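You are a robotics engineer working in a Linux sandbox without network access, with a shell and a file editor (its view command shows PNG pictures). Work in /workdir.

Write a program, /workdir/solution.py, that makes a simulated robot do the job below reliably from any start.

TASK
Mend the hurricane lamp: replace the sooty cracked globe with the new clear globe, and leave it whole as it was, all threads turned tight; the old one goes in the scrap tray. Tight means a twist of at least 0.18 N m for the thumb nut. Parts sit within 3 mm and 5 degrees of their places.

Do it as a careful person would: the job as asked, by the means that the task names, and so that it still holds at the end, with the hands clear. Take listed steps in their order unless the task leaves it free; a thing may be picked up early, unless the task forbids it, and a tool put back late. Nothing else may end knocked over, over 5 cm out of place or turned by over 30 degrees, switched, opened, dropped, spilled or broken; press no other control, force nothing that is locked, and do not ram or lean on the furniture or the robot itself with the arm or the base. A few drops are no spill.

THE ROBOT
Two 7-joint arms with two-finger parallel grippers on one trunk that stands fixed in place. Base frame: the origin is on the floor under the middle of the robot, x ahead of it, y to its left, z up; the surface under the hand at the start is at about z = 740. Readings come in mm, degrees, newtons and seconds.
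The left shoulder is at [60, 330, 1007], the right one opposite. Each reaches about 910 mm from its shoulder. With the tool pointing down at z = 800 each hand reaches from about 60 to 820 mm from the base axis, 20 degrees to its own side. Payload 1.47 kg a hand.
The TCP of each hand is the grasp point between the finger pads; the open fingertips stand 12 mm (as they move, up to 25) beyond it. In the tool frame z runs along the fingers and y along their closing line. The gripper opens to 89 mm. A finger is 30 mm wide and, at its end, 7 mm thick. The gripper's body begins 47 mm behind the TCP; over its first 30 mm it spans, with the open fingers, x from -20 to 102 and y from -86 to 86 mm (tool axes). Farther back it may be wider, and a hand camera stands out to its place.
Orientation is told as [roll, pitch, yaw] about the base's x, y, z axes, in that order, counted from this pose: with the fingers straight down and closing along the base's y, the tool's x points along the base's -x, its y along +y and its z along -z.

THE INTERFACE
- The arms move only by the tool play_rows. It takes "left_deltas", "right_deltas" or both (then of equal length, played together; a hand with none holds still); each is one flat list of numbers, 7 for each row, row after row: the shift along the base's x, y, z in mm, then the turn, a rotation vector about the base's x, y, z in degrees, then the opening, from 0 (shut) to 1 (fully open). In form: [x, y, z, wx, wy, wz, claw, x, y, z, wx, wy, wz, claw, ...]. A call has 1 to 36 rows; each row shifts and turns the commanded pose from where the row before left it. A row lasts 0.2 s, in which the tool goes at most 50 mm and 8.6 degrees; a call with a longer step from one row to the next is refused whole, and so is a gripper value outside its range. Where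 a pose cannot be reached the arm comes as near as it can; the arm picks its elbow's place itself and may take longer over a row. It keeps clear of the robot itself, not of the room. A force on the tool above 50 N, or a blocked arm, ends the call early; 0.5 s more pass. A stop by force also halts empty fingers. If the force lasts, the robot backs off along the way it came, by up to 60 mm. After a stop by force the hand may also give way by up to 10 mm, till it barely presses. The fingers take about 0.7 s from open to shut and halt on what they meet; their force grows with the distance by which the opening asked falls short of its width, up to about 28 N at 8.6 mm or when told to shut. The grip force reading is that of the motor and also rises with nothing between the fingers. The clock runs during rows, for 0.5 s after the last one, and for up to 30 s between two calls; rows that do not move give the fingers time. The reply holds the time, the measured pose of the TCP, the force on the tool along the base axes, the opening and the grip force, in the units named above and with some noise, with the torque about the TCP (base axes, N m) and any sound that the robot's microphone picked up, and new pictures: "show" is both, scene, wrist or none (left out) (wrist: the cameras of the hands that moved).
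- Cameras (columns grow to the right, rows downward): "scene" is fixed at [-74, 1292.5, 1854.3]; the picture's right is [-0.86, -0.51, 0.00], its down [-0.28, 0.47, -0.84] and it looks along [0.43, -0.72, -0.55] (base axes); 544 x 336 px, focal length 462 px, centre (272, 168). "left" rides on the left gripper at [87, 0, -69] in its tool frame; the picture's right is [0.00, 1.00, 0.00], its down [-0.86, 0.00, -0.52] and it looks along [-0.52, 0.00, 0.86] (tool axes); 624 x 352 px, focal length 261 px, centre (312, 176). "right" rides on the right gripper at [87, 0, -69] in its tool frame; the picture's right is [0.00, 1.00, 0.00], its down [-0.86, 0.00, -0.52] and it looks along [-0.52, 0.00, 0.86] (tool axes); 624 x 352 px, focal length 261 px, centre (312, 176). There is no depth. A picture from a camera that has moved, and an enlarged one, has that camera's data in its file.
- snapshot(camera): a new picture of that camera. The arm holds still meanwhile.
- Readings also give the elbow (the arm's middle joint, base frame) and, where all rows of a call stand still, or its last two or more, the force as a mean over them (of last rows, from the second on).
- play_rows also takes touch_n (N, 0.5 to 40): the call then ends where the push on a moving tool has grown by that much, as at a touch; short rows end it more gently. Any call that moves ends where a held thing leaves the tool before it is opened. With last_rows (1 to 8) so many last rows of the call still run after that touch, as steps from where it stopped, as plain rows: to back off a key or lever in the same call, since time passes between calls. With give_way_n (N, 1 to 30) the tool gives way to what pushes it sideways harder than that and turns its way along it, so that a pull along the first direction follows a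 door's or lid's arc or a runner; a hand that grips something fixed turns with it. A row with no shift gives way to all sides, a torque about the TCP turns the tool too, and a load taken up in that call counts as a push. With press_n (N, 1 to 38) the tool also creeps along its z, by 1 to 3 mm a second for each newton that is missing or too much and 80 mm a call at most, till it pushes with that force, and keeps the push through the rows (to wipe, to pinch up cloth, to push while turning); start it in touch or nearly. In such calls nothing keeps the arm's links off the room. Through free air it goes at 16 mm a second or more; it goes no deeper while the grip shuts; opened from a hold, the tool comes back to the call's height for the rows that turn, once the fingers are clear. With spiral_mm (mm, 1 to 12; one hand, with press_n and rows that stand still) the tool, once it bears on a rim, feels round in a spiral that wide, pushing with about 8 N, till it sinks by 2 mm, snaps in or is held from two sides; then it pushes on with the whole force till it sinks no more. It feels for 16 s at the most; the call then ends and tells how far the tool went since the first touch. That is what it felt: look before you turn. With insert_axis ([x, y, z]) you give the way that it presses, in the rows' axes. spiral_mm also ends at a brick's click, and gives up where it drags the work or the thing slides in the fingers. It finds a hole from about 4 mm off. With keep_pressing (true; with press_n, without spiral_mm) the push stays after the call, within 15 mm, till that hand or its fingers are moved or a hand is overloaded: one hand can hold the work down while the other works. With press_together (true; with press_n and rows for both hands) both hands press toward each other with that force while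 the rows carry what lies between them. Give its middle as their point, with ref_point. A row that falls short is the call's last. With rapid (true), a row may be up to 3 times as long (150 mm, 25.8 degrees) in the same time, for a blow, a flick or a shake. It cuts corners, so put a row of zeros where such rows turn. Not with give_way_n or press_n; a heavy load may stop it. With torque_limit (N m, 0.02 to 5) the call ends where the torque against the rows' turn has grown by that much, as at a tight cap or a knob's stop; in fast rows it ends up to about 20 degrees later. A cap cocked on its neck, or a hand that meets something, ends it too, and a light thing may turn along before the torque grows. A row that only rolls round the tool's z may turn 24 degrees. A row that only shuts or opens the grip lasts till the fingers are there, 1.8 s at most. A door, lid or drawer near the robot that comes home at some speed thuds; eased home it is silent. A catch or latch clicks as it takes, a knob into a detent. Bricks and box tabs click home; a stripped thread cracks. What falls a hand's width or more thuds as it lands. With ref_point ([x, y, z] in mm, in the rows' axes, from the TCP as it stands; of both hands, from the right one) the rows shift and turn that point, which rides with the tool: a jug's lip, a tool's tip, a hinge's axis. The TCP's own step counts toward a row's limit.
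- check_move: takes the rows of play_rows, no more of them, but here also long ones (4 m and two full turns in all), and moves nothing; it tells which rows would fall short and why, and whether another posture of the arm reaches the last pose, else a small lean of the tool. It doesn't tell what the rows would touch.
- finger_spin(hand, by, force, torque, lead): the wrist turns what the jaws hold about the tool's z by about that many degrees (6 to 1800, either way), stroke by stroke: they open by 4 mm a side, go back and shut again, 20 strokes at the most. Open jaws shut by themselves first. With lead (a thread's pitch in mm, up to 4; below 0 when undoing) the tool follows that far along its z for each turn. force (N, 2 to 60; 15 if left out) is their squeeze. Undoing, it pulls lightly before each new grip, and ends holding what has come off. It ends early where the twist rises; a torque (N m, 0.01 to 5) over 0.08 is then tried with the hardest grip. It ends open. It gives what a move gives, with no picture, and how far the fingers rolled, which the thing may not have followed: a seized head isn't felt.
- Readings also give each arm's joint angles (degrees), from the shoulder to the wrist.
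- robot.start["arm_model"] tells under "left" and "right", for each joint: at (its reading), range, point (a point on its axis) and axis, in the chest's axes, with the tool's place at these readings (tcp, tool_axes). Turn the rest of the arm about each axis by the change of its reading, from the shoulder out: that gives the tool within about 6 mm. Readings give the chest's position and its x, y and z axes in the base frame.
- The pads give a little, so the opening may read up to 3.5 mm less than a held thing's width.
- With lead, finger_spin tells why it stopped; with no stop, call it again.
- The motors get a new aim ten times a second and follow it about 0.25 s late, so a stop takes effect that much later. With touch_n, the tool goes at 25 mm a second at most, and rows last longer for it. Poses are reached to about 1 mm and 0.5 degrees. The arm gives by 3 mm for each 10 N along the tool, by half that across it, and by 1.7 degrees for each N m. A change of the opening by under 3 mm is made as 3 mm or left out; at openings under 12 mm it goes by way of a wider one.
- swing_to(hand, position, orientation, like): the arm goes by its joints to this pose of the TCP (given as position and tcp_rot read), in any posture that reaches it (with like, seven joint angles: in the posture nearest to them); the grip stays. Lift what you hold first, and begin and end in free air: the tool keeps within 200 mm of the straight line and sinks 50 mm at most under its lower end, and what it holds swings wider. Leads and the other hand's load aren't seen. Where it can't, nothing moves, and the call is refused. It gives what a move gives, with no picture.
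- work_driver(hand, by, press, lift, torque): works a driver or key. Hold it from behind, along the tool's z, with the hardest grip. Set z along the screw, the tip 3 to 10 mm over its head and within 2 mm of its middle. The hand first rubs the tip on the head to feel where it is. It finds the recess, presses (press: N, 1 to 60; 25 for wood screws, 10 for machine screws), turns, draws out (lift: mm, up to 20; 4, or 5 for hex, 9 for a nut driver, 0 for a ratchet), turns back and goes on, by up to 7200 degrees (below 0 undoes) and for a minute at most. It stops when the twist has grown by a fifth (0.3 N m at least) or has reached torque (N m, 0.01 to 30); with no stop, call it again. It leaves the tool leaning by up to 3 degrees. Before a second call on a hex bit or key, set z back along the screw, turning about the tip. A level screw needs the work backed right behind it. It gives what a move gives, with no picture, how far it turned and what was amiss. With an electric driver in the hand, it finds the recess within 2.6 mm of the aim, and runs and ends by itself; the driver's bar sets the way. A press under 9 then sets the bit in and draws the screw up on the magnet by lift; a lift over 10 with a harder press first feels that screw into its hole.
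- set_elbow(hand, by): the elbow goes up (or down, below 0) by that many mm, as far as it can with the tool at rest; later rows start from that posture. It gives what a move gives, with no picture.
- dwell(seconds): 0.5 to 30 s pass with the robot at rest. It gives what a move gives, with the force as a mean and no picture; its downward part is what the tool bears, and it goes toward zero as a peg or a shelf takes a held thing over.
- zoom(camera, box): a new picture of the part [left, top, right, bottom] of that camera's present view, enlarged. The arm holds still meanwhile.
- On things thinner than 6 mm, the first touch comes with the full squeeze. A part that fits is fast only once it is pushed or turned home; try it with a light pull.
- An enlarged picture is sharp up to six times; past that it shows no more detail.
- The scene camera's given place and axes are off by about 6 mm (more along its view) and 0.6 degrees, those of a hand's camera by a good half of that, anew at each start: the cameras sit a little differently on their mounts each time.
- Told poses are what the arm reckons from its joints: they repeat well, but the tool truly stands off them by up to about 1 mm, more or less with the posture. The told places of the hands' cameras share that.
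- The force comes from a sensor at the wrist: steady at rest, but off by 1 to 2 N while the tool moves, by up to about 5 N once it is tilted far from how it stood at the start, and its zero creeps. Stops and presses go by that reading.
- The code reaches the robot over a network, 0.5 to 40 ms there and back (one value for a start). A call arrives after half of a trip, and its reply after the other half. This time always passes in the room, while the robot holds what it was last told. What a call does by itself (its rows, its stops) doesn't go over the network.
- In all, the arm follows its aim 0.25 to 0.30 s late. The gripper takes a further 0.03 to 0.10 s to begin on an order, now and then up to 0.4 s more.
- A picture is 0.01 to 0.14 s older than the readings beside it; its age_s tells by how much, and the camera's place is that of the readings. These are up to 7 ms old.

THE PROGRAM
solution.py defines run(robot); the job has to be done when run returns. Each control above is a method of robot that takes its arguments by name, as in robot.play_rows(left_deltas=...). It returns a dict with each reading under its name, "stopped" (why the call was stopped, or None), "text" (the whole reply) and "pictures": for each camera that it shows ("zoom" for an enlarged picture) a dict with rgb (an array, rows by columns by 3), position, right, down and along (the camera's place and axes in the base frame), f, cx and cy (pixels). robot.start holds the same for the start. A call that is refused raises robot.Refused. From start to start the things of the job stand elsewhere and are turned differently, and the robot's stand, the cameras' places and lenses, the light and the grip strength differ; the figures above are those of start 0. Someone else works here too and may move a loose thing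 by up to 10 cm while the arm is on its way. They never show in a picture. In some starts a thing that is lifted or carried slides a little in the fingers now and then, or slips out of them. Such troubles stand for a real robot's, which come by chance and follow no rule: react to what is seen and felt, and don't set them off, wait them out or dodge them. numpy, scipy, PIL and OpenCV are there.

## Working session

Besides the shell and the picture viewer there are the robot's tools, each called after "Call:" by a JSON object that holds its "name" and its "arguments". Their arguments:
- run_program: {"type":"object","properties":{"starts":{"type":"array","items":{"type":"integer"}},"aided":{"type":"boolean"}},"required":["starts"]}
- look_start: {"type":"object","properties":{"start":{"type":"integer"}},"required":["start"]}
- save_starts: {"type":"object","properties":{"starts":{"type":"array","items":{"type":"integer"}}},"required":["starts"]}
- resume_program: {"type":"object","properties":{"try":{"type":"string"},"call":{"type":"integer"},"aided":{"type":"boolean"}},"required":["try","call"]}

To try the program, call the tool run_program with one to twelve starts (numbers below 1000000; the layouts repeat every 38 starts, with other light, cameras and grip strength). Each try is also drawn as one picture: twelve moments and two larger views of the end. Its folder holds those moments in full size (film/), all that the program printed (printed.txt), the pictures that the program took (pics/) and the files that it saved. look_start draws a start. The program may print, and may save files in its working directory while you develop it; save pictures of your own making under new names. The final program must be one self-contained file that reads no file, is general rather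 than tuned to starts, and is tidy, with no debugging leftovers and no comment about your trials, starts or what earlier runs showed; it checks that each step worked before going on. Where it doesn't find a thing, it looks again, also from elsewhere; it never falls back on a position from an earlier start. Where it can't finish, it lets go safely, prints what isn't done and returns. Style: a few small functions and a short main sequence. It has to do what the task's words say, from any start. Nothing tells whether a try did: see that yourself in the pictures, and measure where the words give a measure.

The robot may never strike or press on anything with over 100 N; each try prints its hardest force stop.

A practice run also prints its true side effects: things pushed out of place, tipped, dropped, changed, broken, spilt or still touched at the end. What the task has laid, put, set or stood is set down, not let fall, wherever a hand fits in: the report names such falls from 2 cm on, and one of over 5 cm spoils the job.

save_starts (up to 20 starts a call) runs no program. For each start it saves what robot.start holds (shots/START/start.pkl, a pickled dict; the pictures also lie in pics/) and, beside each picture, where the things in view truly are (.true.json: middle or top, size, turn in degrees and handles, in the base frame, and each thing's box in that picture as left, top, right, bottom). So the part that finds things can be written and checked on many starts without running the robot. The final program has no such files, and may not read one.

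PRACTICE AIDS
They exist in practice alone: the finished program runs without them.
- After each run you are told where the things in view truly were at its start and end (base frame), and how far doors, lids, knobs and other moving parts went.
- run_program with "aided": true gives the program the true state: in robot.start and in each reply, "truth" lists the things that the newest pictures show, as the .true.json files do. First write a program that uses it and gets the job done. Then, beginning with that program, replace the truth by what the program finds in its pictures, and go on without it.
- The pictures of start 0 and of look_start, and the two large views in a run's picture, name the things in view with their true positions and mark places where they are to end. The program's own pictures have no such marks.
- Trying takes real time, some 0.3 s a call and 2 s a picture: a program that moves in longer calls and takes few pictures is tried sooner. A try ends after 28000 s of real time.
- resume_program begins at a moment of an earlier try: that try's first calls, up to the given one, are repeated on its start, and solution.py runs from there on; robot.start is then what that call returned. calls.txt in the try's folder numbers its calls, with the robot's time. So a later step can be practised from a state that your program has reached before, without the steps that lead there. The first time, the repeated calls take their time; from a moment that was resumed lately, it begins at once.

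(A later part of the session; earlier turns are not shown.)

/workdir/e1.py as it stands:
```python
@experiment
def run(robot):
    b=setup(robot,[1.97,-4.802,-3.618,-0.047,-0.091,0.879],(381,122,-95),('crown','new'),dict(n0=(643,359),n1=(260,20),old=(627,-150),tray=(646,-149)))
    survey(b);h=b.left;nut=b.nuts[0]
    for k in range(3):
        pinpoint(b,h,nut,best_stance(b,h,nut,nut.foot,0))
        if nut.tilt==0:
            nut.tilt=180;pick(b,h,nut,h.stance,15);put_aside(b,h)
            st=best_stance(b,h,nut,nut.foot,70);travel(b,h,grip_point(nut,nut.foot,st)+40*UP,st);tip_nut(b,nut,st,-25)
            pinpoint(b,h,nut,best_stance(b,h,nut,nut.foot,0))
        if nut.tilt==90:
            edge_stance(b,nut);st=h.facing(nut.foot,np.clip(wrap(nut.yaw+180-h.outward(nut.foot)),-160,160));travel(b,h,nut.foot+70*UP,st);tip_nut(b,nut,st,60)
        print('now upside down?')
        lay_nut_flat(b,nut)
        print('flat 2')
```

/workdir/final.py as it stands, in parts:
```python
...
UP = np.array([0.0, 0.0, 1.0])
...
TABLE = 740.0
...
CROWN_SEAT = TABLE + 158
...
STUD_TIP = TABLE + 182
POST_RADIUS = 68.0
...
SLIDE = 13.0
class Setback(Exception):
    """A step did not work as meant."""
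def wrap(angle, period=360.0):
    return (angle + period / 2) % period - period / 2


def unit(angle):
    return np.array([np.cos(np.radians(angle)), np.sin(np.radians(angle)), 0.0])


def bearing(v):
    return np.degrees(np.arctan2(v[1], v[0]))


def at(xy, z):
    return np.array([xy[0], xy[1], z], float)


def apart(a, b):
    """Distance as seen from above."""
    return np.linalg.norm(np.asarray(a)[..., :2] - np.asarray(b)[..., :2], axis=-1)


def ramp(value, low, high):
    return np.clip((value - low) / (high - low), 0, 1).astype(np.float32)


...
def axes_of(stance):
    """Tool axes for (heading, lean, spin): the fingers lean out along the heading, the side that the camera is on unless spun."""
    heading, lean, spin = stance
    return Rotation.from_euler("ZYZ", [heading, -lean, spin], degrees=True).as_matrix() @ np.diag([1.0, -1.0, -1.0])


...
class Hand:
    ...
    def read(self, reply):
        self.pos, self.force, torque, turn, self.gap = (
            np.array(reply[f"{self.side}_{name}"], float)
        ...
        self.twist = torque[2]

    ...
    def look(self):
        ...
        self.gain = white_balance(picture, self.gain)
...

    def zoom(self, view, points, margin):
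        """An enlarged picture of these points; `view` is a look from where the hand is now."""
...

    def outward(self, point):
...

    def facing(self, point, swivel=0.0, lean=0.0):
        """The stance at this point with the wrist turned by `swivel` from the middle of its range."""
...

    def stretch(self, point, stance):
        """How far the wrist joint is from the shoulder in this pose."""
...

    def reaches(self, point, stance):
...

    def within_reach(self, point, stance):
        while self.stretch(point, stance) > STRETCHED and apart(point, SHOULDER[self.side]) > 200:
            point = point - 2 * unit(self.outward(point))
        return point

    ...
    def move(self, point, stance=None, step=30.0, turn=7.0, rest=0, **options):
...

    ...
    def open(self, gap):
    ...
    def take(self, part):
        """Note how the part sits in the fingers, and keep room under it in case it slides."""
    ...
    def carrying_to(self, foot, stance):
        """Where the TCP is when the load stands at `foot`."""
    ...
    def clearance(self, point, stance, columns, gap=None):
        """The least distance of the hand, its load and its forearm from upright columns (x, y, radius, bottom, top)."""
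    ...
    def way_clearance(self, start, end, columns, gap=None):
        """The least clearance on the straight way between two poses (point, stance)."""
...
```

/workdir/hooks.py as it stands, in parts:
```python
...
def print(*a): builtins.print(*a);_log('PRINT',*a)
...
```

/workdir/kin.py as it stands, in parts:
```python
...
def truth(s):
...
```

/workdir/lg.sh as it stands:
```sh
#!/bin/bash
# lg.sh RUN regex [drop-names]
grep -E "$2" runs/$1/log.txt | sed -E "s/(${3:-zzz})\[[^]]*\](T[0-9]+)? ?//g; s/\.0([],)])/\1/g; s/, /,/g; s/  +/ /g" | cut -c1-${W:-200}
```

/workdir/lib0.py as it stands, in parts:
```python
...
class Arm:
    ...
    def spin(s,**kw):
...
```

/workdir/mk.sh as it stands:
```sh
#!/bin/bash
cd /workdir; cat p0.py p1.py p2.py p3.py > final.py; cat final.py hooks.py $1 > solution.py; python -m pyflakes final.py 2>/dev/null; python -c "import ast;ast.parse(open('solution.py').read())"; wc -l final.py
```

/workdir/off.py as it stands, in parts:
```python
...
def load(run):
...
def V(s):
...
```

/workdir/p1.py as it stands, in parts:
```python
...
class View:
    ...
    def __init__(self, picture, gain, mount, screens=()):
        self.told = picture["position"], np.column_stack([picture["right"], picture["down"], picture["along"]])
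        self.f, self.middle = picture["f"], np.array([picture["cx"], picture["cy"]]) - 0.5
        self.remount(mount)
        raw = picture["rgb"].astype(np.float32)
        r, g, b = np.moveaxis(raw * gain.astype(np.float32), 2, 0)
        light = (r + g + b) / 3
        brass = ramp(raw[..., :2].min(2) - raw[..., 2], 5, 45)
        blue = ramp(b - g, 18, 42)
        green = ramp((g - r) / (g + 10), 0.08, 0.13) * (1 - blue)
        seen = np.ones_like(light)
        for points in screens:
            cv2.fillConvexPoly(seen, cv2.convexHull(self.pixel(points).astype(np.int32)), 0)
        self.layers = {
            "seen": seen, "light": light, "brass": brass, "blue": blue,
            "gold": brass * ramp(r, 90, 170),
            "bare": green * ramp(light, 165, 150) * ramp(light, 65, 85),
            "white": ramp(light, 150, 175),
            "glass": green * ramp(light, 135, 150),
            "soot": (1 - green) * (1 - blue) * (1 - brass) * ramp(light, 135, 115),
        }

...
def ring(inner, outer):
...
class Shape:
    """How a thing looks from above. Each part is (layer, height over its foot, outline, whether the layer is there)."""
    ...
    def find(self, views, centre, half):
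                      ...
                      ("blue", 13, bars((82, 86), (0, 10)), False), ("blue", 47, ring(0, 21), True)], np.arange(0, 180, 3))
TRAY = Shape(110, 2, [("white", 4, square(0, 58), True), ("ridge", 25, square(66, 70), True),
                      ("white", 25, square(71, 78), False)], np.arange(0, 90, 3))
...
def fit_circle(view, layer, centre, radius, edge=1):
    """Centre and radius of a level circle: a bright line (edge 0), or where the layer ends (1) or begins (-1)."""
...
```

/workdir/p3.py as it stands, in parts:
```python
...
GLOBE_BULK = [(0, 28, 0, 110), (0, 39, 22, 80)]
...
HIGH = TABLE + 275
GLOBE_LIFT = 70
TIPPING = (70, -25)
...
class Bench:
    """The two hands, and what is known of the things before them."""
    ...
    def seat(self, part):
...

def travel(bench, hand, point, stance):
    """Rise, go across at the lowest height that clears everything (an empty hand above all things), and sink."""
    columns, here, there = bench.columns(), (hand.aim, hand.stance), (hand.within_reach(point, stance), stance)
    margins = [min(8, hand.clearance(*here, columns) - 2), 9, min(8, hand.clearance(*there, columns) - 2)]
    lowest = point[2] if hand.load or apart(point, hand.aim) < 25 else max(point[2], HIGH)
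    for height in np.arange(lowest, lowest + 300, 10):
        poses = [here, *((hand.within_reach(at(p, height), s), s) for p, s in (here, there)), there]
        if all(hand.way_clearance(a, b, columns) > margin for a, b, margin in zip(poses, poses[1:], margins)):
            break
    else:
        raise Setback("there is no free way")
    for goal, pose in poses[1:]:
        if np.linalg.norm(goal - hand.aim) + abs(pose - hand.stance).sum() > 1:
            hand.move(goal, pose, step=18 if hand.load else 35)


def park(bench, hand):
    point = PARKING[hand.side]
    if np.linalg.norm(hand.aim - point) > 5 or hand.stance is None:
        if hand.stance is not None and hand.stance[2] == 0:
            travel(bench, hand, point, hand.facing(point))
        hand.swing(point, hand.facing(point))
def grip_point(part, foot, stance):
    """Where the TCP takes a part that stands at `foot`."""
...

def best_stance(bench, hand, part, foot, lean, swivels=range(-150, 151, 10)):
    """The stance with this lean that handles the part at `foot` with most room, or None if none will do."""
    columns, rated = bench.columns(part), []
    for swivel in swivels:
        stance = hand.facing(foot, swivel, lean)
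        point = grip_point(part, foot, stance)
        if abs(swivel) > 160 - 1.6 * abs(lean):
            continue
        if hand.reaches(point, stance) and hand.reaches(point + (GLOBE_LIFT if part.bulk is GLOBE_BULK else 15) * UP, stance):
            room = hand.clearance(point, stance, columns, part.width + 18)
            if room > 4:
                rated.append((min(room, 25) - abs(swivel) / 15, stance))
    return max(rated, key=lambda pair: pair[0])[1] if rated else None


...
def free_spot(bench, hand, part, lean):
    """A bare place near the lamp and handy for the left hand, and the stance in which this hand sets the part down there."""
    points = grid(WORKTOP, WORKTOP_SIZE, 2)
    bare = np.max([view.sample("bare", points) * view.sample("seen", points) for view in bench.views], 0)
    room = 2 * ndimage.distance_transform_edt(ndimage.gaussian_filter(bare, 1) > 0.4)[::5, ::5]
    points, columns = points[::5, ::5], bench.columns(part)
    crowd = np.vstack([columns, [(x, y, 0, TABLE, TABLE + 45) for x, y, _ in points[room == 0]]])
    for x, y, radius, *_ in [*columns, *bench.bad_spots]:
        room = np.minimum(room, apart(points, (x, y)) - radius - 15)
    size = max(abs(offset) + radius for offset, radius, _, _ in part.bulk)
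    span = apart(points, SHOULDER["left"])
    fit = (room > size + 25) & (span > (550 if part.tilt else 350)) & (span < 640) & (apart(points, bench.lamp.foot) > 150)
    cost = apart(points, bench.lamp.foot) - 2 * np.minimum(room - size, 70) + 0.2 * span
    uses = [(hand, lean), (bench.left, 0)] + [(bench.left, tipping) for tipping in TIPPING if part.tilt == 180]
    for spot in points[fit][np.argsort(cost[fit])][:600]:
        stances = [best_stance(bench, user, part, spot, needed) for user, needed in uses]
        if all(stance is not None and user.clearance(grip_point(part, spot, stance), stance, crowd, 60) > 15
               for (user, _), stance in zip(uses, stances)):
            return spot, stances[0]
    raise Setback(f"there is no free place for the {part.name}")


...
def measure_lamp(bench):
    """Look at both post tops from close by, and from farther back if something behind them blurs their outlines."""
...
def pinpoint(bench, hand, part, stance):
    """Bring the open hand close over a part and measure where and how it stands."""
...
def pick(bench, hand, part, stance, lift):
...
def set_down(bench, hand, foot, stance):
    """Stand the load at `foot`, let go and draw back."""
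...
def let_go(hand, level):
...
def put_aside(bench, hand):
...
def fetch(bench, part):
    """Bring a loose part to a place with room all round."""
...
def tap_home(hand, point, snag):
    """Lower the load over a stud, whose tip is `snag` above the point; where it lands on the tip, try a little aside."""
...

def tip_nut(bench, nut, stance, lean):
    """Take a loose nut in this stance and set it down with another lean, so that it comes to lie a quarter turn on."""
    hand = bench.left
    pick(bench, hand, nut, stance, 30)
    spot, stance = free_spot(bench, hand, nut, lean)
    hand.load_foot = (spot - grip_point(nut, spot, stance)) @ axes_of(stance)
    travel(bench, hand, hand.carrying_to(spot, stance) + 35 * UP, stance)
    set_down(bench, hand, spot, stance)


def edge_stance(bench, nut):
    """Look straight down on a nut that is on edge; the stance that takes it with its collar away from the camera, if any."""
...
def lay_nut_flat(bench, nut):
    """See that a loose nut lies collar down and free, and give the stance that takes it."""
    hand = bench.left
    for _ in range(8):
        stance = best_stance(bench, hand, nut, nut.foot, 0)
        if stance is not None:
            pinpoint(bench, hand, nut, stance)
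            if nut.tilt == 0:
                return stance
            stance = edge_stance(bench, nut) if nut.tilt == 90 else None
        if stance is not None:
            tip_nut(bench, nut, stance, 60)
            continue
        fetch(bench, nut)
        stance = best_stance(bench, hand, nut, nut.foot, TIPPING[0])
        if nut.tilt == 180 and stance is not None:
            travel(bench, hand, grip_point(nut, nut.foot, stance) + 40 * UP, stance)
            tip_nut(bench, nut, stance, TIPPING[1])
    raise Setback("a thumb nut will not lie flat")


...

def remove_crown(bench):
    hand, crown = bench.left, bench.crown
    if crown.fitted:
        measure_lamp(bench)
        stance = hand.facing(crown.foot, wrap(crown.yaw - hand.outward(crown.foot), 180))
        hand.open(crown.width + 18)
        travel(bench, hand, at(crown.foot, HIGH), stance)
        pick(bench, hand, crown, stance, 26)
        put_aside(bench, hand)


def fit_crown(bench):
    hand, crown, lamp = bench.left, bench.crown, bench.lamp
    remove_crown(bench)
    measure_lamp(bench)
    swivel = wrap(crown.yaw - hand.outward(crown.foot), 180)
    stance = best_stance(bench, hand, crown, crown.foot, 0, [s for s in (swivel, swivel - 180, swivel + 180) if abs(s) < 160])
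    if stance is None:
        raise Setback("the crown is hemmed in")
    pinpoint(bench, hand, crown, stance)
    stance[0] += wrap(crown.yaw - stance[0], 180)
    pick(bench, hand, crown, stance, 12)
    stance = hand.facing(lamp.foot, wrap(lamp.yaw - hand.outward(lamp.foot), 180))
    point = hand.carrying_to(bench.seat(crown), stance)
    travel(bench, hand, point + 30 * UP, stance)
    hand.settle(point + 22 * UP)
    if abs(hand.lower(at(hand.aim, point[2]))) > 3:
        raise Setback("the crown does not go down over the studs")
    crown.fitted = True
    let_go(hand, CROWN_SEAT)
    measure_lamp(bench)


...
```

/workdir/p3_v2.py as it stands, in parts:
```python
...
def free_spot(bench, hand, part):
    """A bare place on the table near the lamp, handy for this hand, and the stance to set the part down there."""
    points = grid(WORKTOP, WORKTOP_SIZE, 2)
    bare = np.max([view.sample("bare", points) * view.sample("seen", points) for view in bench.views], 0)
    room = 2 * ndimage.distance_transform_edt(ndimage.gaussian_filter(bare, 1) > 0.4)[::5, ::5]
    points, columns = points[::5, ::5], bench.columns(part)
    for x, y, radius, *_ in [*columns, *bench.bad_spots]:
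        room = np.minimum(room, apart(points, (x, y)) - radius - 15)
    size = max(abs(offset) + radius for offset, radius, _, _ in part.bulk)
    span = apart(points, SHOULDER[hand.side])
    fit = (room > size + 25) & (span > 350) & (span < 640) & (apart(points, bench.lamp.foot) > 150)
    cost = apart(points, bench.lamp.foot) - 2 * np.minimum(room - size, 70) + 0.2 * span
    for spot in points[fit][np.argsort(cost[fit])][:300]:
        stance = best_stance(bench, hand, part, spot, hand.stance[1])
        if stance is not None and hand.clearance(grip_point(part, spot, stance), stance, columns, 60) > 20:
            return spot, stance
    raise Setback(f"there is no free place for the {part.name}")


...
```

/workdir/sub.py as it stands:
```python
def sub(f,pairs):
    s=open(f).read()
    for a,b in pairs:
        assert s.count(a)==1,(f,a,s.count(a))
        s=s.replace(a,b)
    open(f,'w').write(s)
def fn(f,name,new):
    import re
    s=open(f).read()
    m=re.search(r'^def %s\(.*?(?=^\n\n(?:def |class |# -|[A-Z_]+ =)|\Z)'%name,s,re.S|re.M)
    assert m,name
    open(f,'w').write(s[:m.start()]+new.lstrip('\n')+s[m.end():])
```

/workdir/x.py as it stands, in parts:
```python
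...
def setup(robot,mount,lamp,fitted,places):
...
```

View /workdir/v/a.png

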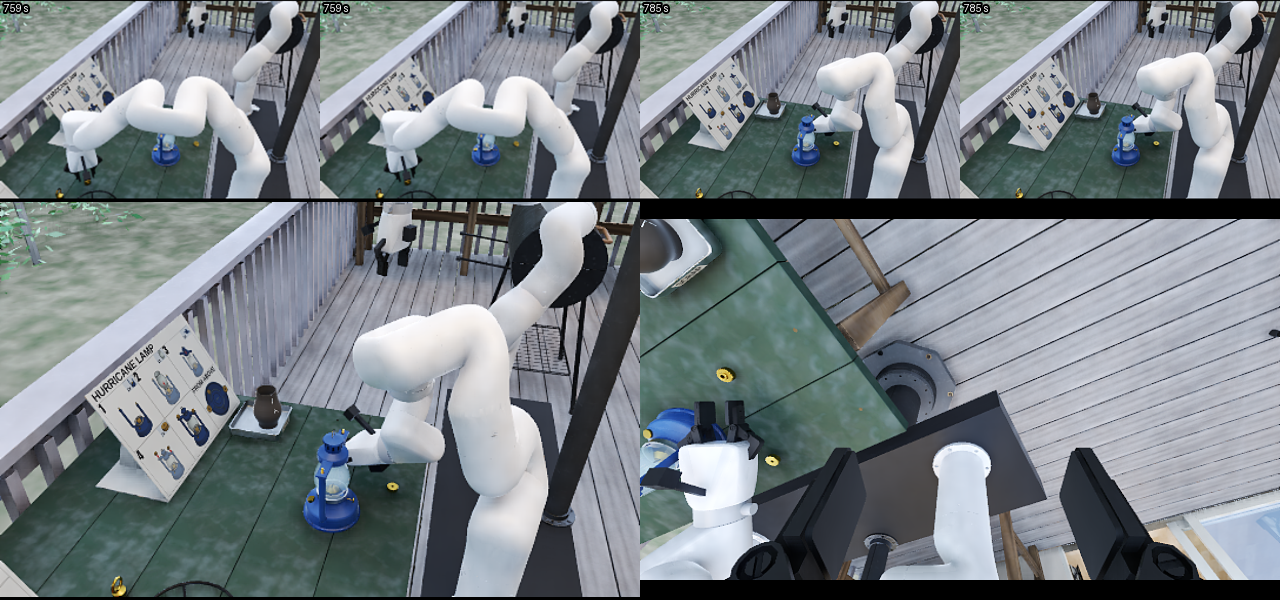

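```bash
cd /workdir; python - <<'E'
from sub import *
fn('p3.py','best_stance','''
def best_stance(bench, hand, part, foot, lean, swivels=range(-150, 151, 10), clutter=()):
    """The stance with this lean that handles the part at `foot` with most room, or None if none will do."""
    columns, rated = np.vstack([bench.columns(part), *clutter]), []
    for swivel in swivels:
        stance = hand.facing(foot, swivel, lean)
        point = grip_point(part, foot, stance)
        lifted, back = point + (GLOBE_LIFT if part.bulk is GLOBE_BULK else 15) * UP, point - 55 * axes_of(stance)[:, 2]
        if hand.reaches(point, stance) and hand.reaches(lifted, stance) and hand.at_ease(point, stance):
            room = min(hand.clearance(p, stance, columns, part.width + 18) for p in (point, back))
            if room > 4 + abs(lean) / 5:
                rated.append((min(room, 25) - abs(swivel) / 15, stance))
    return max(rated, key=lambda pair: pair[0])[1] if rated else None
''')
sub('p2.py',[('''    def within_reach(''','''    def at_ease(self, point, stance):
        """False where the tool points back at the robot, or so nearly along the forearm that the wrist may spin."""
        swivel, lean = abs(stance[0] - self.outward(point)), stance[1]
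        straight = np.interp(self.stretch(point, stance), [300, 480, 600, 640], [8, 24, 40, 55]) + (point[2] - TABLE) / 10
        return lean <= straight if swivel < 60 else swivel <= 110 or abs(lean) < 20

    def within_reach(''')])
sub('p3.py',[('''    crowd = np.vstack([columns, [(x, y, 0, TABLE, TABLE + 45) for x, y, _ in points[room == 0]]])
''','''    clutter = [[(x, y, 0, TABLE, TABLE + 45) for x, y, _ in points[room == 0][::3]]]
'''),
('''(span > (550 if part.tilt else 350))''','''(span > 350)'''),
('''        stances = [best_stance(bench, user, part, spot, needed) for user, needed in uses]
        if all(stance is not None and user.clearance(grip_point(part, spot, stance), stance, crowd, 60) > 15
               for (user, _), stance in zip(uses, stances)):
            return spot, stances[0]
''','''        stances = [best_stance(bench, user, part, spot, needed, clutter=clutter) for user, needed in uses]
        if all(stance is not None for stance in stances):
            if hand.clearance(grip_point(part, spot, stances[0]), stances[0], columns, 60) > 20:
                return spot, stances[0]
''')])
E
cat > t3.py <<'E'
import time
exec(open('final.py').read())
from kin import truth
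class R:
    start=None
def bench_for(s):
    import pickle
    R.start=pickle.load(open(f'shots/{s}/start.pkl','rb'));b=Bench(R)
    t=truth(s);return b,t
if __name__=='__main__':
    b,t=bench_for(0);print(t)
E
python t3.py | cut -c1-600; cat kin.py | tail -12
```

```text
{'nuts': [array([458., 227., 918.]), array([521., 107., 918.])], 'lamp tank': (array([490., 167., 831.]), -62.0), 'clear globe': (array([505.,   8., 795.]), -102.0), 'lamp crown': (array([490., 167., 934.]), -62.0), 'sooty cracked globe': (array([490., 167., 851.]), -62.0), 'scrap tray': (array([722., -61., 744.]), -85.0)}
    return o
if __name__=='__main__':
    d=pickle.load(open('shots/0/start.pkl','rb'))
    for h in ['left','right']:
        p,R,P,A=fk(d['arm_model'][h],[0]*7)
        print(h,p.round(1),R.round(2),P.round(1),A.round(2),sep='\n')
    L=np.array([60,330]);Rr=np.array([60,-330])
    for s in range(38):
        o=truth(s); d=pickle.load(open(f'shots/{s}/start.pkl','rb'))
        f=lambda c:'%3d/%3d'%(np.linalg.norm(c[:2]-L),np.linalg.norm(c[:2]-Rr))
        la=o['lamp tank'][0]
        print(s,'lamp',f(la),'nuts',*[f(n) for n in o['nuts']],'globe',f(o['clear globe'][0]),'tray',f(o['scrap tray'][0]),'d_lg %d d_lt %d d_gt %d'%tuple(np.linalg.norm((a-b)[:2]) for a,b in [(la,o['clear globe'][0]),(la,o['scrap tray'][0]),(o['clear globe'][0],o['scrap tray'][0])]),np.round(d['left_joint angles']).astype(int),np.round(d['right_joint angles']).astype(int))
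```

```bash
cd /workdir; ./mk.sh x.py
```

```text
1192 final.py
```

Call:
{"name": "resume_program", "arguments": {"try": "runs/026_start45", "call": 495, "aided": true}}

```text
start 45: the program crashed; ended at 814 s after 67 calls; force stops 0; side effects: none; picture: runs/030_start45/film.png
truly, at the start (base frame, mm): lamp tank middle [398.0, 123.0, 831.0], turned -94.0 degrees; clear globe middle [397.0, -43.0, 795.0], turned 18.0 degrees; lamp crown middle [398.0, 123.0, 934.0], turned -94.0 degrees; thumb nut middle [402.0, 191.0, 918.0], turned -94.0 degrees; thumb nut middle [393.0, 55.0, 918.0], turned -94.0 degrees; sooty cracked globe middle [398.0, 123.0, 851.0], turned -94.0 degrees; scrap tray top [646.0, -149.0, 744.0], turned -89.0 degrees; scrap tray middle [646.0, -149.0, 752.0], turned -89.0 degrees
truly, at the end (base frame, mm): 
now upside down?
Traceback (most recent call last):
  File "solution.py", line 1286, in run
    try: f(robot)
         ~^^^^^^^
  File "solution.py", line 1312, in run
    lay_nut_flat(b,nut)
    ~~~~~~~~~~~~^^^^^^^
  File "solution.py", line 1213, in g
    try: r=f(*a,**k)
           ~^^^^^^^^
  File "solution.py", line 985, in lay_nut_flat
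    tip_nut(bench, nut, stance, TIPPING[1])
    ~~~~~~~^^^^^^^^^^^^^^^^^^^^^^^^^^^^^^^^
  File "solution.py", line 1213, in g
    try: r=f(*a,**k)
           ~^^^^^^^^
  File "solution.py", line 950, in tip_nut
    pick(bench, hand, nut, stance, 30)
    ~~~~^^^^^^^^^^^^^^^^^^^^^^^^^^^^^^
  File "solution.py", line 1213, in g
    try: r=f(*a,**k)
           ~^^^^^^^^
  File "solution.py", line 757, in pick
    hand.move(hand.within_reach(point - 32 * axes_of(stance)[:, 2], stance), stance, step=15)
    ~~~~~~~~~^^^^^^^^^^^^^^^^^^^^^^^^^^^^^^^^^^^^^^^^^^^^^^^^^^^^^^^^^^^^^^^^^^^^^^^^^^^^^^^^
  File "solution.py", line 361, in move
    return self.play(rows + [[0] * 6 + [self.claw]] * rest, point, stance, **options)
           ~~~~~~~~~^^^^^^^^^^^^^^^^^^^^^^^^^^^^^^^^^^^^^^^^^^^^^^^^^^^^^^^^^^^^^^^^^
  File "solution.py", line 1232, in _p
    try: return _play(self,rows,point,stance,**k)
                ~~~~~^^^^^^^^^^^^^^^^^^^^^^^^^^^^
  File "solution.py", line 352, in play
    raise Setback(f"the {self.side} hand fell short")
<run_path>.Setback: the left hand fell short
```

```bash
cd /workdir; ./lg.sh $(ls runs | tail -1) 'PIC.*snap|PRINT|!|STOP|tip_nut|lower|grasp|EDGE|Error' 'tank|clear|sooty|tray|crown' | sed -E 's/nut\[260[^]]*\]//; s/ F \[[^]]*\] tw [^ ]*//; s/call [0-9]+ snapshot//' | tail -n +5 | head -60
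```

```text
 744.7 PIC 4  nut[643,359,752,-141]T90  
 749.7 PIC 5  nut[643,359,752,-141]T90  
 749.7 find NUT_ON_EDGE [637,359,740] 12 -> ([643.5,359,740],308,0.866)
 758.4 > tip_nut thumb nut [128,0,0] 60
 762.9 grasp L thumb nut -> None pos [642.8,359.4,766.8] gap 23.5 J [-16,38,15,100,-14,44,134]
 779.3 lower L [414.35,311.99,767.45] -> -1.65 pos [414.1,311.2,765.8] gap 23.5 J [-82,63,44,126,-151,-32,38]
 781.5 PRINT now upside down?
 790.9 PIC 7  
 792.5 PIC 9  
 797.0 grasp L thumb nut -> None pos [420.4,305.8,766.8] gap 25.2 J [-123,-54,106,126,-114,-58,120]
 804.4 lower L [419.8,300.09,766.8] -> 0.101 pos [419.8,300,766.9] gap 25.2 J [-122,-53,107,126,-115,-58,120]
 812.3 > tip_nut thumb nut [-64.78,70,0] -25
 813.7 ! play call 63 left the left hand fell short to [400.16,341.94,775.54] [-64.78,70,0] pos [413.3,314.4,804.5] F [-0.1,0.5,-0.5] gap 44.5 J [-175,-53,138,142,-83,-94,-3]
 tip_nut(bench,nut,stance,TIPPING[1])
 File "solution.py",line 950,in tip_nut
```

```bash
cd /workdir; python - <<'E'
from sub import *
fn('p3.py','travel','''
def travel(bench, hand, point, stance):
    """Rise, go across at the lowest height that clears everything (an empty hand above all things), and sink.

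    A tool that leans well to the side at either end goes across upright, so that the wrist does not wind up.
    """
    columns, here, there = bench.columns(), (hand.aim, hand.stance), (hand.within_reach(point, stance), stance)
    sideways = any(abs(s[1]) > 20 and abs(s[0] - hand.outward(p)) > 55 for p, s in (here, there))
    upright = [(p, s * [1, 0, 1]) for p, s in (here, there) if sideways and abs(stance[0] - hand.stance[0]) > 20]
    margins = [min(8, hand.clearance(*here, columns) - 2), 9, *[9] * len(upright), min(8, hand.clearance(*there, columns) - 2)]
    lowest = point[2] if hand.load or apart(point, hand.aim) < 25 else max(point[2], HIGH)
    for height in np.arange(lowest, lowest + 300, 10):
        poses = [here, *((hand.within_reach(at(p, height), s), s) for p, s in (here, *upright, there)), there]
        if all(hand.way_clearance(a, b, columns) > margin for a, b, margin in zip(poses, poses[1:], margins)):
            break
    else:
        raise Setback("there is no free way")
    for goal, pose in poses[1:]:
        if np.linalg.norm(goal - hand.aim) + abs(pose - hand.stance).sum() > 1:
            hand.move(goal, pose, step=18 if hand.load else 35)
''')
sub('p3.py',[('(span > 350)','(span > (450 if part.tilt else 350))')])
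fn('p3.py','tip_nut','''
def tip_nut(bench, nut, stance, lean):
    """Take a loose nut in this stance and set it down with another lean, so that it comes to lie a quarter turn on."""
    hand = bench.left
    travel(bench, hand, grip_point(nut, nut.foot, stance) + 40 * UP, stance)
    pick(bench, hand, nut, stance, 30)
    spot, stance = free_spot(bench, hand, nut, lean) if stance[1] == 0 else (nut.foot, np.array([stance[0], lean, 0]))
    hand.load_foot = (spot - grip_point(nut, spot, stance)) @ axes_of(stance)
    travel(bench, hand, hand.carrying_to(spot, stance) + 35 * UP, stance)
    set_down(bench, hand, spot, stance)
''')
sub('p3.py',[('''            travel(bench, hand, grip_point(nut, nut.foot, stance) + 40 * UP, stance)
            tip_nut(bench, nut, stance, TIPPING[1])''','''            tip_nut(bench, nut, stance, TIPPING[1])'''),
('''    uses = [(hand, lean), (bench.left, 0)] + [(bench.left, tipping) for tipping in TIPPING if part.tilt == 180]''',
'''    uses = [(hand, lean), (bench.left, 0), (bench.left, TIPPING[0])][:3 if part.tilt == 180 else 2]''')])
E
./mk.sh x.py
```

```text
1197 final.py
```

Call:
{"name": "resume_program", "arguments": {"try": "runs/026_start45", "call": 495, "aided": true}}

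```text
start 45: the program ran to its end; ended at 1263 s after 362 calls; force stops 0; side effects: none; picture: runs/031_start45/film.png
truly, at the start (base frame, mm): lamp tank middle [398.0, 123.0, 831.0], turned -94.0 degrees; clear globe middle [397.0, -43.0, 795.0], turned 18.0 degrees; lamp crown middle [398.0, 123.0, 934.0], turned -94.0 degrees; thumb nut middle [402.0, 191.0, 918.0], turned -94.0 degrees; thumb nut middle [393.0, 55.0, 918.0], turned -94.0 degrees; sooty cracked globe middle [398.0, 123.0, 851.0], turned -94.0 degrees; scrap tray top [646.0, -149.0, 744.0], turned -89.0 degrees; scrap tray middle [646.0, -149.0, 752.0], turned -89.0 degrees
truly, at the end (base frame, mm): lamp tank middle [381.0, 122.0, 831.0], turned -95.0 degrees; clear globe middle [382.0, 123.0, 851.0], turned 12.0 degrees; lamp crown middle [381.0, 122.0, 934.0], turned -94.0 degrees; thumb nut middle [498.0, 236.0, 747.0], turned 175.0 degrees; thumb nut middle [260.0, 20.0, 747.0], turned -99.0 degrees; sooty cracked globe middle [627.0, -150.0, 799.0], turned -129.0 degrees; scrap tray top [646.0, -149.0, 744.0], turned -89.0 degrees; perch ring middle [565.0, 470.0, 746.0], turned -90.0 degrees; hanging eye middle [720.0, 440.0, 764.0], turned -90.0 degrees; scrap tray middle [646.0, -149.0, 752.0], turned -89.0 degrees; leaflet middle [839.0, -19.0, 873.0], turned -91.0 degrees
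now upside down?
flat 2
now upside down?
flat 2
now upside down?
flat 2
```

```bash
cd /workdir; ./lg.sh $(ls runs | tail -1) 'PIC.*snap|PRINT|!|STOP|tip_nut|lower|grasp|EDGE|Error' 'tank|clear|sooty|tray|crown' | sed -E 's/nut\[260[^]]*\]//; s/ F \[[^]]*\] tw [^ ]*//; s/call [0-9]+ snapshot//' | tail -n +5 | head -60
```

```text
 744.4 PIC 4  nut[643,359,752,-141]T90  
 749.3 PIC 5  nut[643,359,752,-141]T90  
 749.3 find NUT_ON_EDGE [637,359,740] 12 -> ([643,359.5,740],308,0.84)
 758.1 > tip_nut thumb nut [128,0,0] 60
 763.3 grasp L thumb nut -> None pos [642.5,359.8,766.4] gap 23.5 J [-15,38,14,100,-12,44,133]
 780.1 lower L [496.08,242.66,767.45] -> -1.95 pos [495.8,243.3,765.5] gap 23.5 J [-89,79,64,140,-32,19,-81]
 782.4 PRINT now upside down?
 793.3 PIC 7  nut[498,236,747,39]T180  
 794.8 PIC 9  nut[498,236,747,39]T180  
 799.4 grasp L thumb nut -> None pos [501.3,235.7,766.9] gap 25.2 J [-119,-26,132,131,34,36,-24]
 807.4 lower L [499.67,230.05,766.9] -> 0.000903 pos [499.6,230.5,766.9] gap 25.2 J [-119,-26,133,131,33,36,-23]
 809.6 > tip_nut thumb nut [-72.74,70,0] -25
 820.8 grasp L thumb nut -> None pos [494.9,246.3,764.2] gap 23.5 J [-153,-44,135,132,100,97,-162]
 832.4 lower L [499.81,230.72,770.99] -> -1.99 pos [499.7,230.7,769] gap 23.5 J [-97,-57,112,116,37,61,-78]
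 841.0 PIC 11  nut[494,250,752,17]T90  
 846.1 PIC 12  nut[494,250,752,17]T90  
 846.1 find NUT_ON_EDGE [485.84,256.58,740] 12 -> ([493.34,250.58,740],104,0.917)
 846.1 > tip_nut thumb nut [104,0,0] 60
 859.0 grasp L thumb nut -> None pos [493.3,250.7,766.6] gap 24.1 J [-92,-77,94,128,82,79,65]
 875.0 lower L [496.08,242.66,767.45] -> -2.25 pos [496,242.7,765.2] gap 24.1 J [-136,-47,121,135,103,95,-156]
 887.0 PIC 14  nut[499,235,747,174]  
 887.0 PRINT flat 2
 888.5 PIC 16  nut[499,235,747,174]  
 892.9 grasp L thumb nut -> None pos [499.9,235.3,766.8] gap 25.5 J [-92,-91,89,126,90,92,-50]
 900.4 lower L [500.05,229.9,766.8] -> -0.301 pos [500,230.1,766.5] gap 25.5 J [-91,-91,89,126,90,91,-50]
 908.3 > tip_nut thumb nut [-72.77,70,0] -25
 913.2 grasp L thumb nut -> None pos [495.1,245.8,764.4] gap 23.5 J [-134,-66,116,134,116,121,-156]
 924.9 lower L [499.88,230.45,770.99] -> -1.99 pos [499.1,230.5,769] gap 23.5 J [-90,-96,89,113,71,91,-96]
 933.5 PIC 18  nut[493,251,752,-162]T90  
 938.5 PIC 19  nut[493,251,752,-162]T90  
 938.5 find NUT_ON_EDGE [487.23,254.26,740] 12 -> ([492.23,251.76,740],288,0.877)
 947.0 > tip_nut thumb nut [108,0,0] 60
 952.2 grasp L thumb nut -> None pos [491.7,252.3,765.8] gap 23.5 J [-92,-96,87,128,93,96,68]
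 968.3 lower L [496.08,242.66,767.45] -> -2.65 pos [497.1,242.2,764.8] gap 23.5 J [-123,-71,107,137,119,117,-148]
 970.5 PRINT now upside down?
 980.3 PIC 21  nut[498,240,747,40]T180  
 981.8 PIC 23  nut[498,240,747,40]T180  
 986.4 grasp L thumb nut -> None pos [500.7,240.6,767] gap 25.2 J [-93,-98,86,126,94,98,-50]
 993.9 lower L [499.59,230.16,767] -> -0.1 pos [499.7,230.2,766.9] gap 25.2 J [-92,-97,86,126,94,97,-50]
 996.1 > tip_nut thumb nut [-72.78,70,0] -25
1006.6 grasp L thumb nut -> None pos [495.1,246,764.3] gap 23.5 J [-131,-73,112,134,122,127,-152]
1018.3 lower L [500.09,230.28,770.99] -> -1.89 pos [500.1,230.5,769.1] gap 23.5 J [-91,-98,88,113,72,92,-97]
1026.9 PIC 25  nut[494,250,752,18]T90  
1031.7 PIC 26  nut[494,250,752,18]T90  
1031.7 find NUT_ON_EDGE [488.32,254.29,740] 12 -> ([493.32,250.79,740],108,0.906)
1031.7 > tip_nut thumb nut [108,0,0] 60
1044.8 grasp L thumb nut -> None pos [493.8,250.5,766.7] gap 23.5 J [-93,-98,86,128,94,98,68]
1060.9 lower L [496.08,242.66,767.45] -> -2.25 pos [496.4,242.4,765.2] gap 23.5 J [-122,-74,106,137,121,120,-147]
1072.9 PIC 28  nut[499,235,747,175]  
1072.9 PRINT flat 2
1074.4 PIC 30  nut[499,235,747,175]  
1078.8 grasp L thumb nut -> None pos [499.1,234.9,766.9] gap 25.2 J [-92,-95,87,126,92,96,-50]
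1086.2 lower L [500.3,229.57,766.9] -> -0.1 pos [500.8,229.2,766.8] gap 25.2 J [-92,-95,87,126,92,95,-49]
1094.1 > tip_nut thumb nut [-72.83,70,0] -25
1099.3 grasp L thumb nut -> None pos [495.2,245.6,764.9] gap 23.5 J [-132,-71,113,134,120,125,-153]
1111.2 lower L [500.51,229.81,770.99] -> -1.99 pos [500.2,230.2,769] gap 23.5 J [-90,-96,89,113,71,90,-96]
1119.8 PIC 32  nut[494,249,752,-162]T90  
1126.4 PIC 33  nut[494,249,752,-162]T90  
1126.4 find NUT_ON_EDGE [490.44,251.94,740] 12 -> ([493.44,249.94,740],288,0.869)
1135.7 > tip_nut thumb nut [108,0,0] 60
```

```bash
cd /workdir; python - <<'E'
from sub import *
sub('p3.py',[('''    travel(bench, hand, hand.carrying_to(spot, stance) + 35 * UP, stance)
    set_down(bench, hand, spot, stance)
''','''    travel(bench, hand, hand.carrying_to(spot, stance) + 35 * UP, stance)
    set_down(bench, hand, spot, stance)
    park(bench, hand)
'''),('TABLE + 45) for x, y','TABLE + 125) for x, y')])
E
sed -i 's/for k in range(3):/for k in range(1):/' e1.py; cat exp.py e1.py > x.py; ./mk.sh x.py
```

```text
1198 final.py
```

Call:
{"name": "resume_program", "arguments": {"try": "runs/026_start45", "call": 495, "aided": true}}

```text
start 45: the program ran to its end; ended at 911 s after 121 calls; force stops 0; side effects: none; picture: runs/032_start45/film.png
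truly, at the start (base frame, mm): lamp tank middle [398.0, 123.0, 831.0], turned -94.0 degrees; clear globe middle [397.0, -43.0, 795.0], turned 18.0 degrees; lamp crown middle [398.0, 123.0, 934.0], turned -94.0 degrees; thumb nut middle [402.0, 191.0, 918.0], turned -94.0 degrees; thumb nut middle [393.0, 55.0, 918.0], turned -94.0 degrees; sooty cracked globe middle [398.0, 123.0, 851.0], turned -94.0 degrees; scrap tray top [646.0, -149.0, 744.0], turned -89.0 degrees; scrap tray middle [646.0, -149.0, 752.0], turned -89.0 degrees
truly, at the end (base frame, mm): lamp tank middle [381.0, 122.0, 831.0], turned -95.0 degrees; clear globe middle [383.0, 123.0, 851.0], turned 12.0 degrees; lamp crown middle [381.0, 122.0, 934.0], turned -95.0 degrees; thumb nut middle [498.0, 235.0, 747.0], turned 175.0 degrees; thumb nut middle [260.0, 20.0, 747.0], turned -99.0 degrees; sooty cracked globe middle [627.0, -150.0, 799.0], turned -129.0 degrees; scrap tray top [646.0, -149.0, 744.0], turned -89.0 degrees; perch ring middle [565.0, 470.0, 746.0], turned -90.0 degrees; hanging eye middle [720.0, 440.0, 764.0], turned -90.0 degrees; scrap tray middle [646.0, -149.0, 752.0], turned -89.0 degrees; leaflet middle [839.0, -19.0, 873.0], turned -91.0 degrees
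now upside down?
flat 2
```

```bash
cd /workdir; ./lg.sh $(ls runs | tail -1) 'PRINT|!|STOP|tip_nut|lower|grasp|EDGE|Error' 'tank|clear|sooty|tray|crown' | sed -E 's/nut\[260[^]]*\]//; s/ F \[[^]]*\] tw [^ ]*//; s/call [0-9]+ snapshot//' | head -30
cat > e1.py <<'E'
@experiment
def run(robot):
    b=setup(robot,[-1.156,0.455,8.775,-0.004,0.386,-0.136],(638,110,-134),('new',),dict(crown=(420,339,-178),n0=(490,171),n1=(582,259),old=(732,-86),tray=(711,-94)))
    h=b.left;c=b.crown
    st=h.facing(c.foot,wrap(c.yaw+90-h.outward(c.foot),180))
    pinpoint(b,h,c,st);st[0]+=wrap(c.yaw+90-st[0],180)
    pick(b,h,c,st,15)
    for k in range(2):
        measure_lamp(b)
        foot=h.pos+h.axes@h.load_foot;yaw=h.stance[0]+h.load_yaw
        holes=[foot+s*68*unit(yaw)+13*UP for s in(1,-1)];print(np.round(holes,2))
        h.zoom(h.look(),holes,20)
        put_aside(b,h);c.hold=60;pick(b,h,c,h.stance,15);h.load_foot[2]-=11
E
cat exp.py e1.py > x.py; ./mk.sh x.py
```

```text
 749.4 find NUT_ON_EDGE [635,359,740] 12 -> ([643.5,358.5,740],308,0.829)
 758.1 > tip_nut thumb nut [128,0,0] 60
 763.3 grasp L thumb nut -> None pos [643.3,358.5,766.3] gap 23.5 J [-15,38,14,100,-12,44,133]
 780.0 lower L [496.08,242.66,767.45] -> -1.95 pos [494.9,242.5,765.5] gap 23.5 J [-89,79,64,140,-33,19,-80]
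 794.0 PRINT now upside down?
 807.8 grasp L thumb nut -> None pos [501.2,231,766.6] gap 25.2 J [-5,18,17,132,-11,31,8]
 815.0 lower L [499.7,229.95,766.6] -> 0.0998 pos [500,229.9,766.7] gap 25.2 J [-7,18,20,132,-12,31,9]
 817.3 > tip_nut thumb nut [-72.8,70,0] -25
 827.8 grasp L thumb nut -> None pos [495.5,246.2,764.3] gap 23.5 J [-61,44,45,133,65,45,-157]
 839.2 lower L [500.26,230.14,770.99] -> -1.59 pos [499.9,230.2,769.4] gap 23.5 J [2,28,21,117,-34,59,-28]
 861.2 find NUT_ON_EDGE [489.99,254.06,740] 12 -> ([493.49,249.56,740],108,0.909)
 861.2 > tip_nut thumb nut [108,0,0] 60
 874.1 grasp L thumb nut -> None pos [493.8,250.5,766.9] gap 23.5 J [-36,23,44,134,-29,33,140]
 890.1 lower L [496.08,242.66,767.45] -> -1.95 pos [496.7,242.4,765.5] gap 23.5 J [-94,91,65,137,-55,28,-65]
 910.7 PRINT flat 2
1198 final.py
```

Call:
{"name": "resume_program", "arguments": {"try": "runs/026_start44", "call": 286, "aided": true}}

```text
start 44: the program crashed; ended at 453 s after 19 calls; force stops 0; side effects: hurr crown is still touched; picture: runs/033_start44/film.png
truly, at the start (base frame, mm): lamp tank middle [639.0, 107.0, 831.0], turned -137.0 degrees; clear globe middle [400.0, -1.0, 795.0], turned -142.0 degrees; lamp crown middle [639.0, 107.0, 934.0], turned -137.0 degrees; thumb nut middle [689.0, 154.0, 918.0], turned -137.0 degrees; thumb nut middle [590.0, 60.0, 918.0], turned -137.0 degrees; sooty cracked globe middle [639.0, 107.0, 851.0], turned -137.0 degrees; scrap tray top [711.0, -94.0, 744.0], turned -77.0 degrees
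truly, at the end (base frame, mm): lamp tank middle [638.0, 110.0, 831.0], turned -134.0 degrees; clear globe middle [638.0, 112.0, 851.0], turned -89.0 degrees; lamp crown middle [638.0, 110.0, 1002.0], turned -135.0 degrees; thumb nut middle [490.0, 171.0, 747.0], turned -171.0 degrees; thumb nut middle [582.0, 259.0, 747.0], turned -73.0 degrees; sooty cracked globe middle [732.0, -86.0, 799.0], turned -150.0 degrees; scrap tray middle [711.0, -94.0, 752.0], turned -77.0 degrees; leaflet middle [923.0, 25.0, 873.0], turned -86.0 degrees; hanging eye middle [770.0, 440.0, 764.0], turned -90.0 degrees
[[590.72  61.45 979.6 ]
 [685.2  159.28 979.6 ]]
Traceback (most recent call last):
  File "solution.py", line 1292, in run
    try: f(robot)
         ~^^^^^^^
  File "solution.py", line 1317, in run
    put_aside(b,h);c.hold=60;pick(b,h,c,h.stance,15);h.load_foot[2]-=11
    ~~~~~~~~~^^^^^
  File "solution.py", line 1219, in g
    try: r=f(*a,**k)
           ~^^^^^^^^
  File "solution.py", line 787, in put_aside
    spot, stance = free_spot(bench, hand, hand.load, hand.stance[1])
                   ~~~~~~~~~^^^^^^^^^^^^^^^^^^^^^^^^^^^^^^^^^^^^^^^^
  File "solution.py", line 1219, in g
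    try: r=f(*a,**k)
           ~^^^^^^^^
  File "solution.py", line 582, in free_spot
    bare = np.max([view.sample("bare", points) * view.sample("seen", points) for view in bench.views], 0)
ValueError: zero-size array to reduction operation maximum which has no identity
```

```bash
cd /workdir; R=$(ls runs | tail -1); ./lg.sh $R 'PIC|PRINT|!|STOP|lower|grasp|find|stud|place|Error' 'tank|clear|sooty|tray|nut' | head -40; python off.py 2 1 $R 2 4 6 8
```

```text
 0.0 place_lamp (638,110) -134 -> None
 0.0 place_lamp (638,110) -134 -> None
 438.5 PIC 0 call 4 snapshot crown[420,339,776,-178] 
 438.5 find CROWN [420,339,740] 30 -> ([420,339,740],3,0.852)
 444.4 grasp L crown -> None pos [420,338.8,788.7] F [-0.2,-0.1,0.1] tw 0 gap 43.5 J [-21,0,20,151,0,28,-89]
 452.5 PIC 1 call 12 snapshot crown[638,110,1002,-135] 
 452.5 PIC 2 call 13 zoom 
 452.5 find POSTS [638,110,740] 12 -> ([636.5,110,740],45,0.993)
 452.5 place_lamp [636.5,110,740] 45.0 -> None
 452.5 stud_tip [588.42,61.92,740] -> [590.28,61.55,922]
 452.5 stud_tip [684.58,158.08,740] -> [684.42,160.6,922]
 452.5 place_lamp [637.35,111.07,922] -133.5 -> None
 452.5 PRINT [[590.72 61.45 979.6 ]
 452.5 PIC 3 call 14 snapshot crown[638,110,1002,-135] 
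 452.5 PIC 4 call 15 zoom 
ValueError: zero-size array to reduction operation maximum which has no identityTraceback (most recent call last):
  File "/workdir/off.py", line 18, in <module>
    else: ims.append((S[int(a)]['pic']['rgb'],r[4:]+' '+a+' '+S[int(a)]['tag']))
                      ~^^^^^^^^
IndexError: list index out of range
```

```bash
cd /workdir; sed -i 's/if swivel < 60 else swivel <= 110/if swivel < 75 else swivel <= 110/' p2.py; python off.py 2 1 033_start44 2 4
```

```text
(no output)
```

View /workdir/v/a.png

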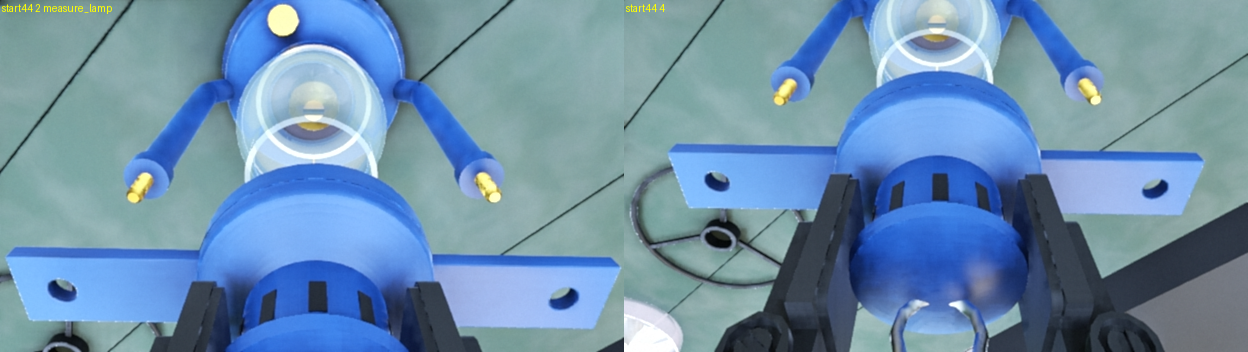

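```bash
cd /workdir; python - <<'E'
from sub import *
sub('p1.py',[('''"light": light, "brass": brass, "blue": blue,''','''"light": light, "brass": brass, "blue": blue, "blue light": ramp(b, 0, 255),'''),
('''TRAY = Shape(''','''HOLE = Shape(8, 0.5, [("blue", 0, ring(4.6, 7), True), ("blue light", 0, ring(4.6, 7), True), ("blue light", 0, ring(0, 3.2), False)])
TRAY = Shape(''')])
fn('p3.py','remove_crown','''
def crown_stance(bench):
    """The upright stance that takes the crown with its arms along the closing line, so that the camera sees both holes."""
    hand, crown = bench.left, bench.crown
    swivel = wrap(crown.yaw + 90 - hand.outward(crown.foot), 180)
    return best_stance(bench, hand, crown, crown.foot, 0, [swivel, swivel - 180, swivel + 180])


def sight_crown(hand):
    """Measure by its two holes how the crown really sits in the fingers."""
    crown, arms = hand.load, unit(hand.stance[0] + hand.load_yaw)
    holes = hand.pos + hand.axes @ hand.load_foot + 13 * UP + POST_RADIUS * np.array([arms, -arms])
    view = hand.zoom(hand.look(), holes, 20)
    holes = np.array([fit_circle(view, "blue light", HOLE.find([view], hole, 18)[0], 3.7, edge=-1)[0] for hole in holes])
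    holes = view.origin + (holes - view.origin) * 2 * POST_RADIUS / apart(*holes)
    crown.foot, crown.yaw = holes.mean(0) - 13 * UP, bearing(holes[0] - holes[1])
    if not -3 < hand.pos[2] - crown.hold - crown.foot[2] < SLIDE + 5:
        raise Setback("the crown hangs badly in the fingers")
    hand.take(crown)


def remove_crown(bench):
    hand, crown = bench.left, bench.crown
    if crown.fitted:
        measure_lamp(bench)
        hand.open(crown.width + 18)
        travel(bench, hand, at(crown.foot, HIGH), hand.stance)
        pick(bench, hand, crown, hand.stance, 26 + SLIDE)
        put_aside(bench, hand)
''')
fn('p3.py','fit_crown','''
def fit_crown(bench):
    hand, crown, lamp = bench.left, bench.crown, bench.lamp
    remove_crown(bench)
    if crown_stance(bench) is None:
        fetch(bench, crown)
    pinpoint(bench, hand, crown, best_stance(bench, hand, crown, crown.foot, 0))
    stance = crown_stance(bench)
    if stance is None:
        raise Setback("the crown is hemmed in")
    pick(bench, hand, crown, stance, 15)
    measure_lamp(bench)
    sight_crown(hand)
    stance = hand.stance + [wrap(lamp.yaw - crown.yaw, 180), 0, 0]
    point = hand.carrying_to(bench.seat(crown), stance)
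    hand.move(point + 26 * UP, stance, step=10)
    tap_home(hand, point, STUD_TIP - CROWN_SEAT - 8)
    crown.fitted = True
    let_go(hand, CROWN_SEAT)
    measure_lamp(bench)
''')
E
cat > t2.py <<'E'
from off import *
S=load('033_start44');v=V(S[4])
for dz in(0,6,12):
  hs=np.array([[590.72,61.45,979.6+dz],[685.2,159.28,979.6+dz]])
  f=[HOLE.find([v],h,18) for h in hs];print([(np.round(a[0],1),round(a[2],2)) for a in f])
  c=[fit_circle(v,'blue light',a[0],3.7,edge=-1) for a in f];print([round(a[1],2) for a in c]);h=np.array([a[0] for a in c])
  h=v.origin+(h-v.origin)*136/apart(*h);print(h.mean(0).round(2),bearing(h[0]-h[1]))
E
python t2.py
```

```text
[(array([590.2,  62.4, 979.6]), 0.47), (array([686.2, 158.8, 979.6]), 0.51)]
[np.float64(3.86), np.float64(3.73)]
[637.82 111.   979.01] -134.99511053341007
[(array([596.7,  62. , 985.6]), 0.46), (array([686.7, 152.3, 985.6]), 0.5)]
[np.float64(3.63), np.float64(3.49)]
[637.81 111.   979.01] -134.99821219947097
[(array([603.2,  62. , 991.6]), 0.45), (array([687.2, 145.8, 991.6]), 0.48)]
[np.float64(3.38), np.float64(3.27)]
[637.82 111.   979.01] -134.9903602730833
```

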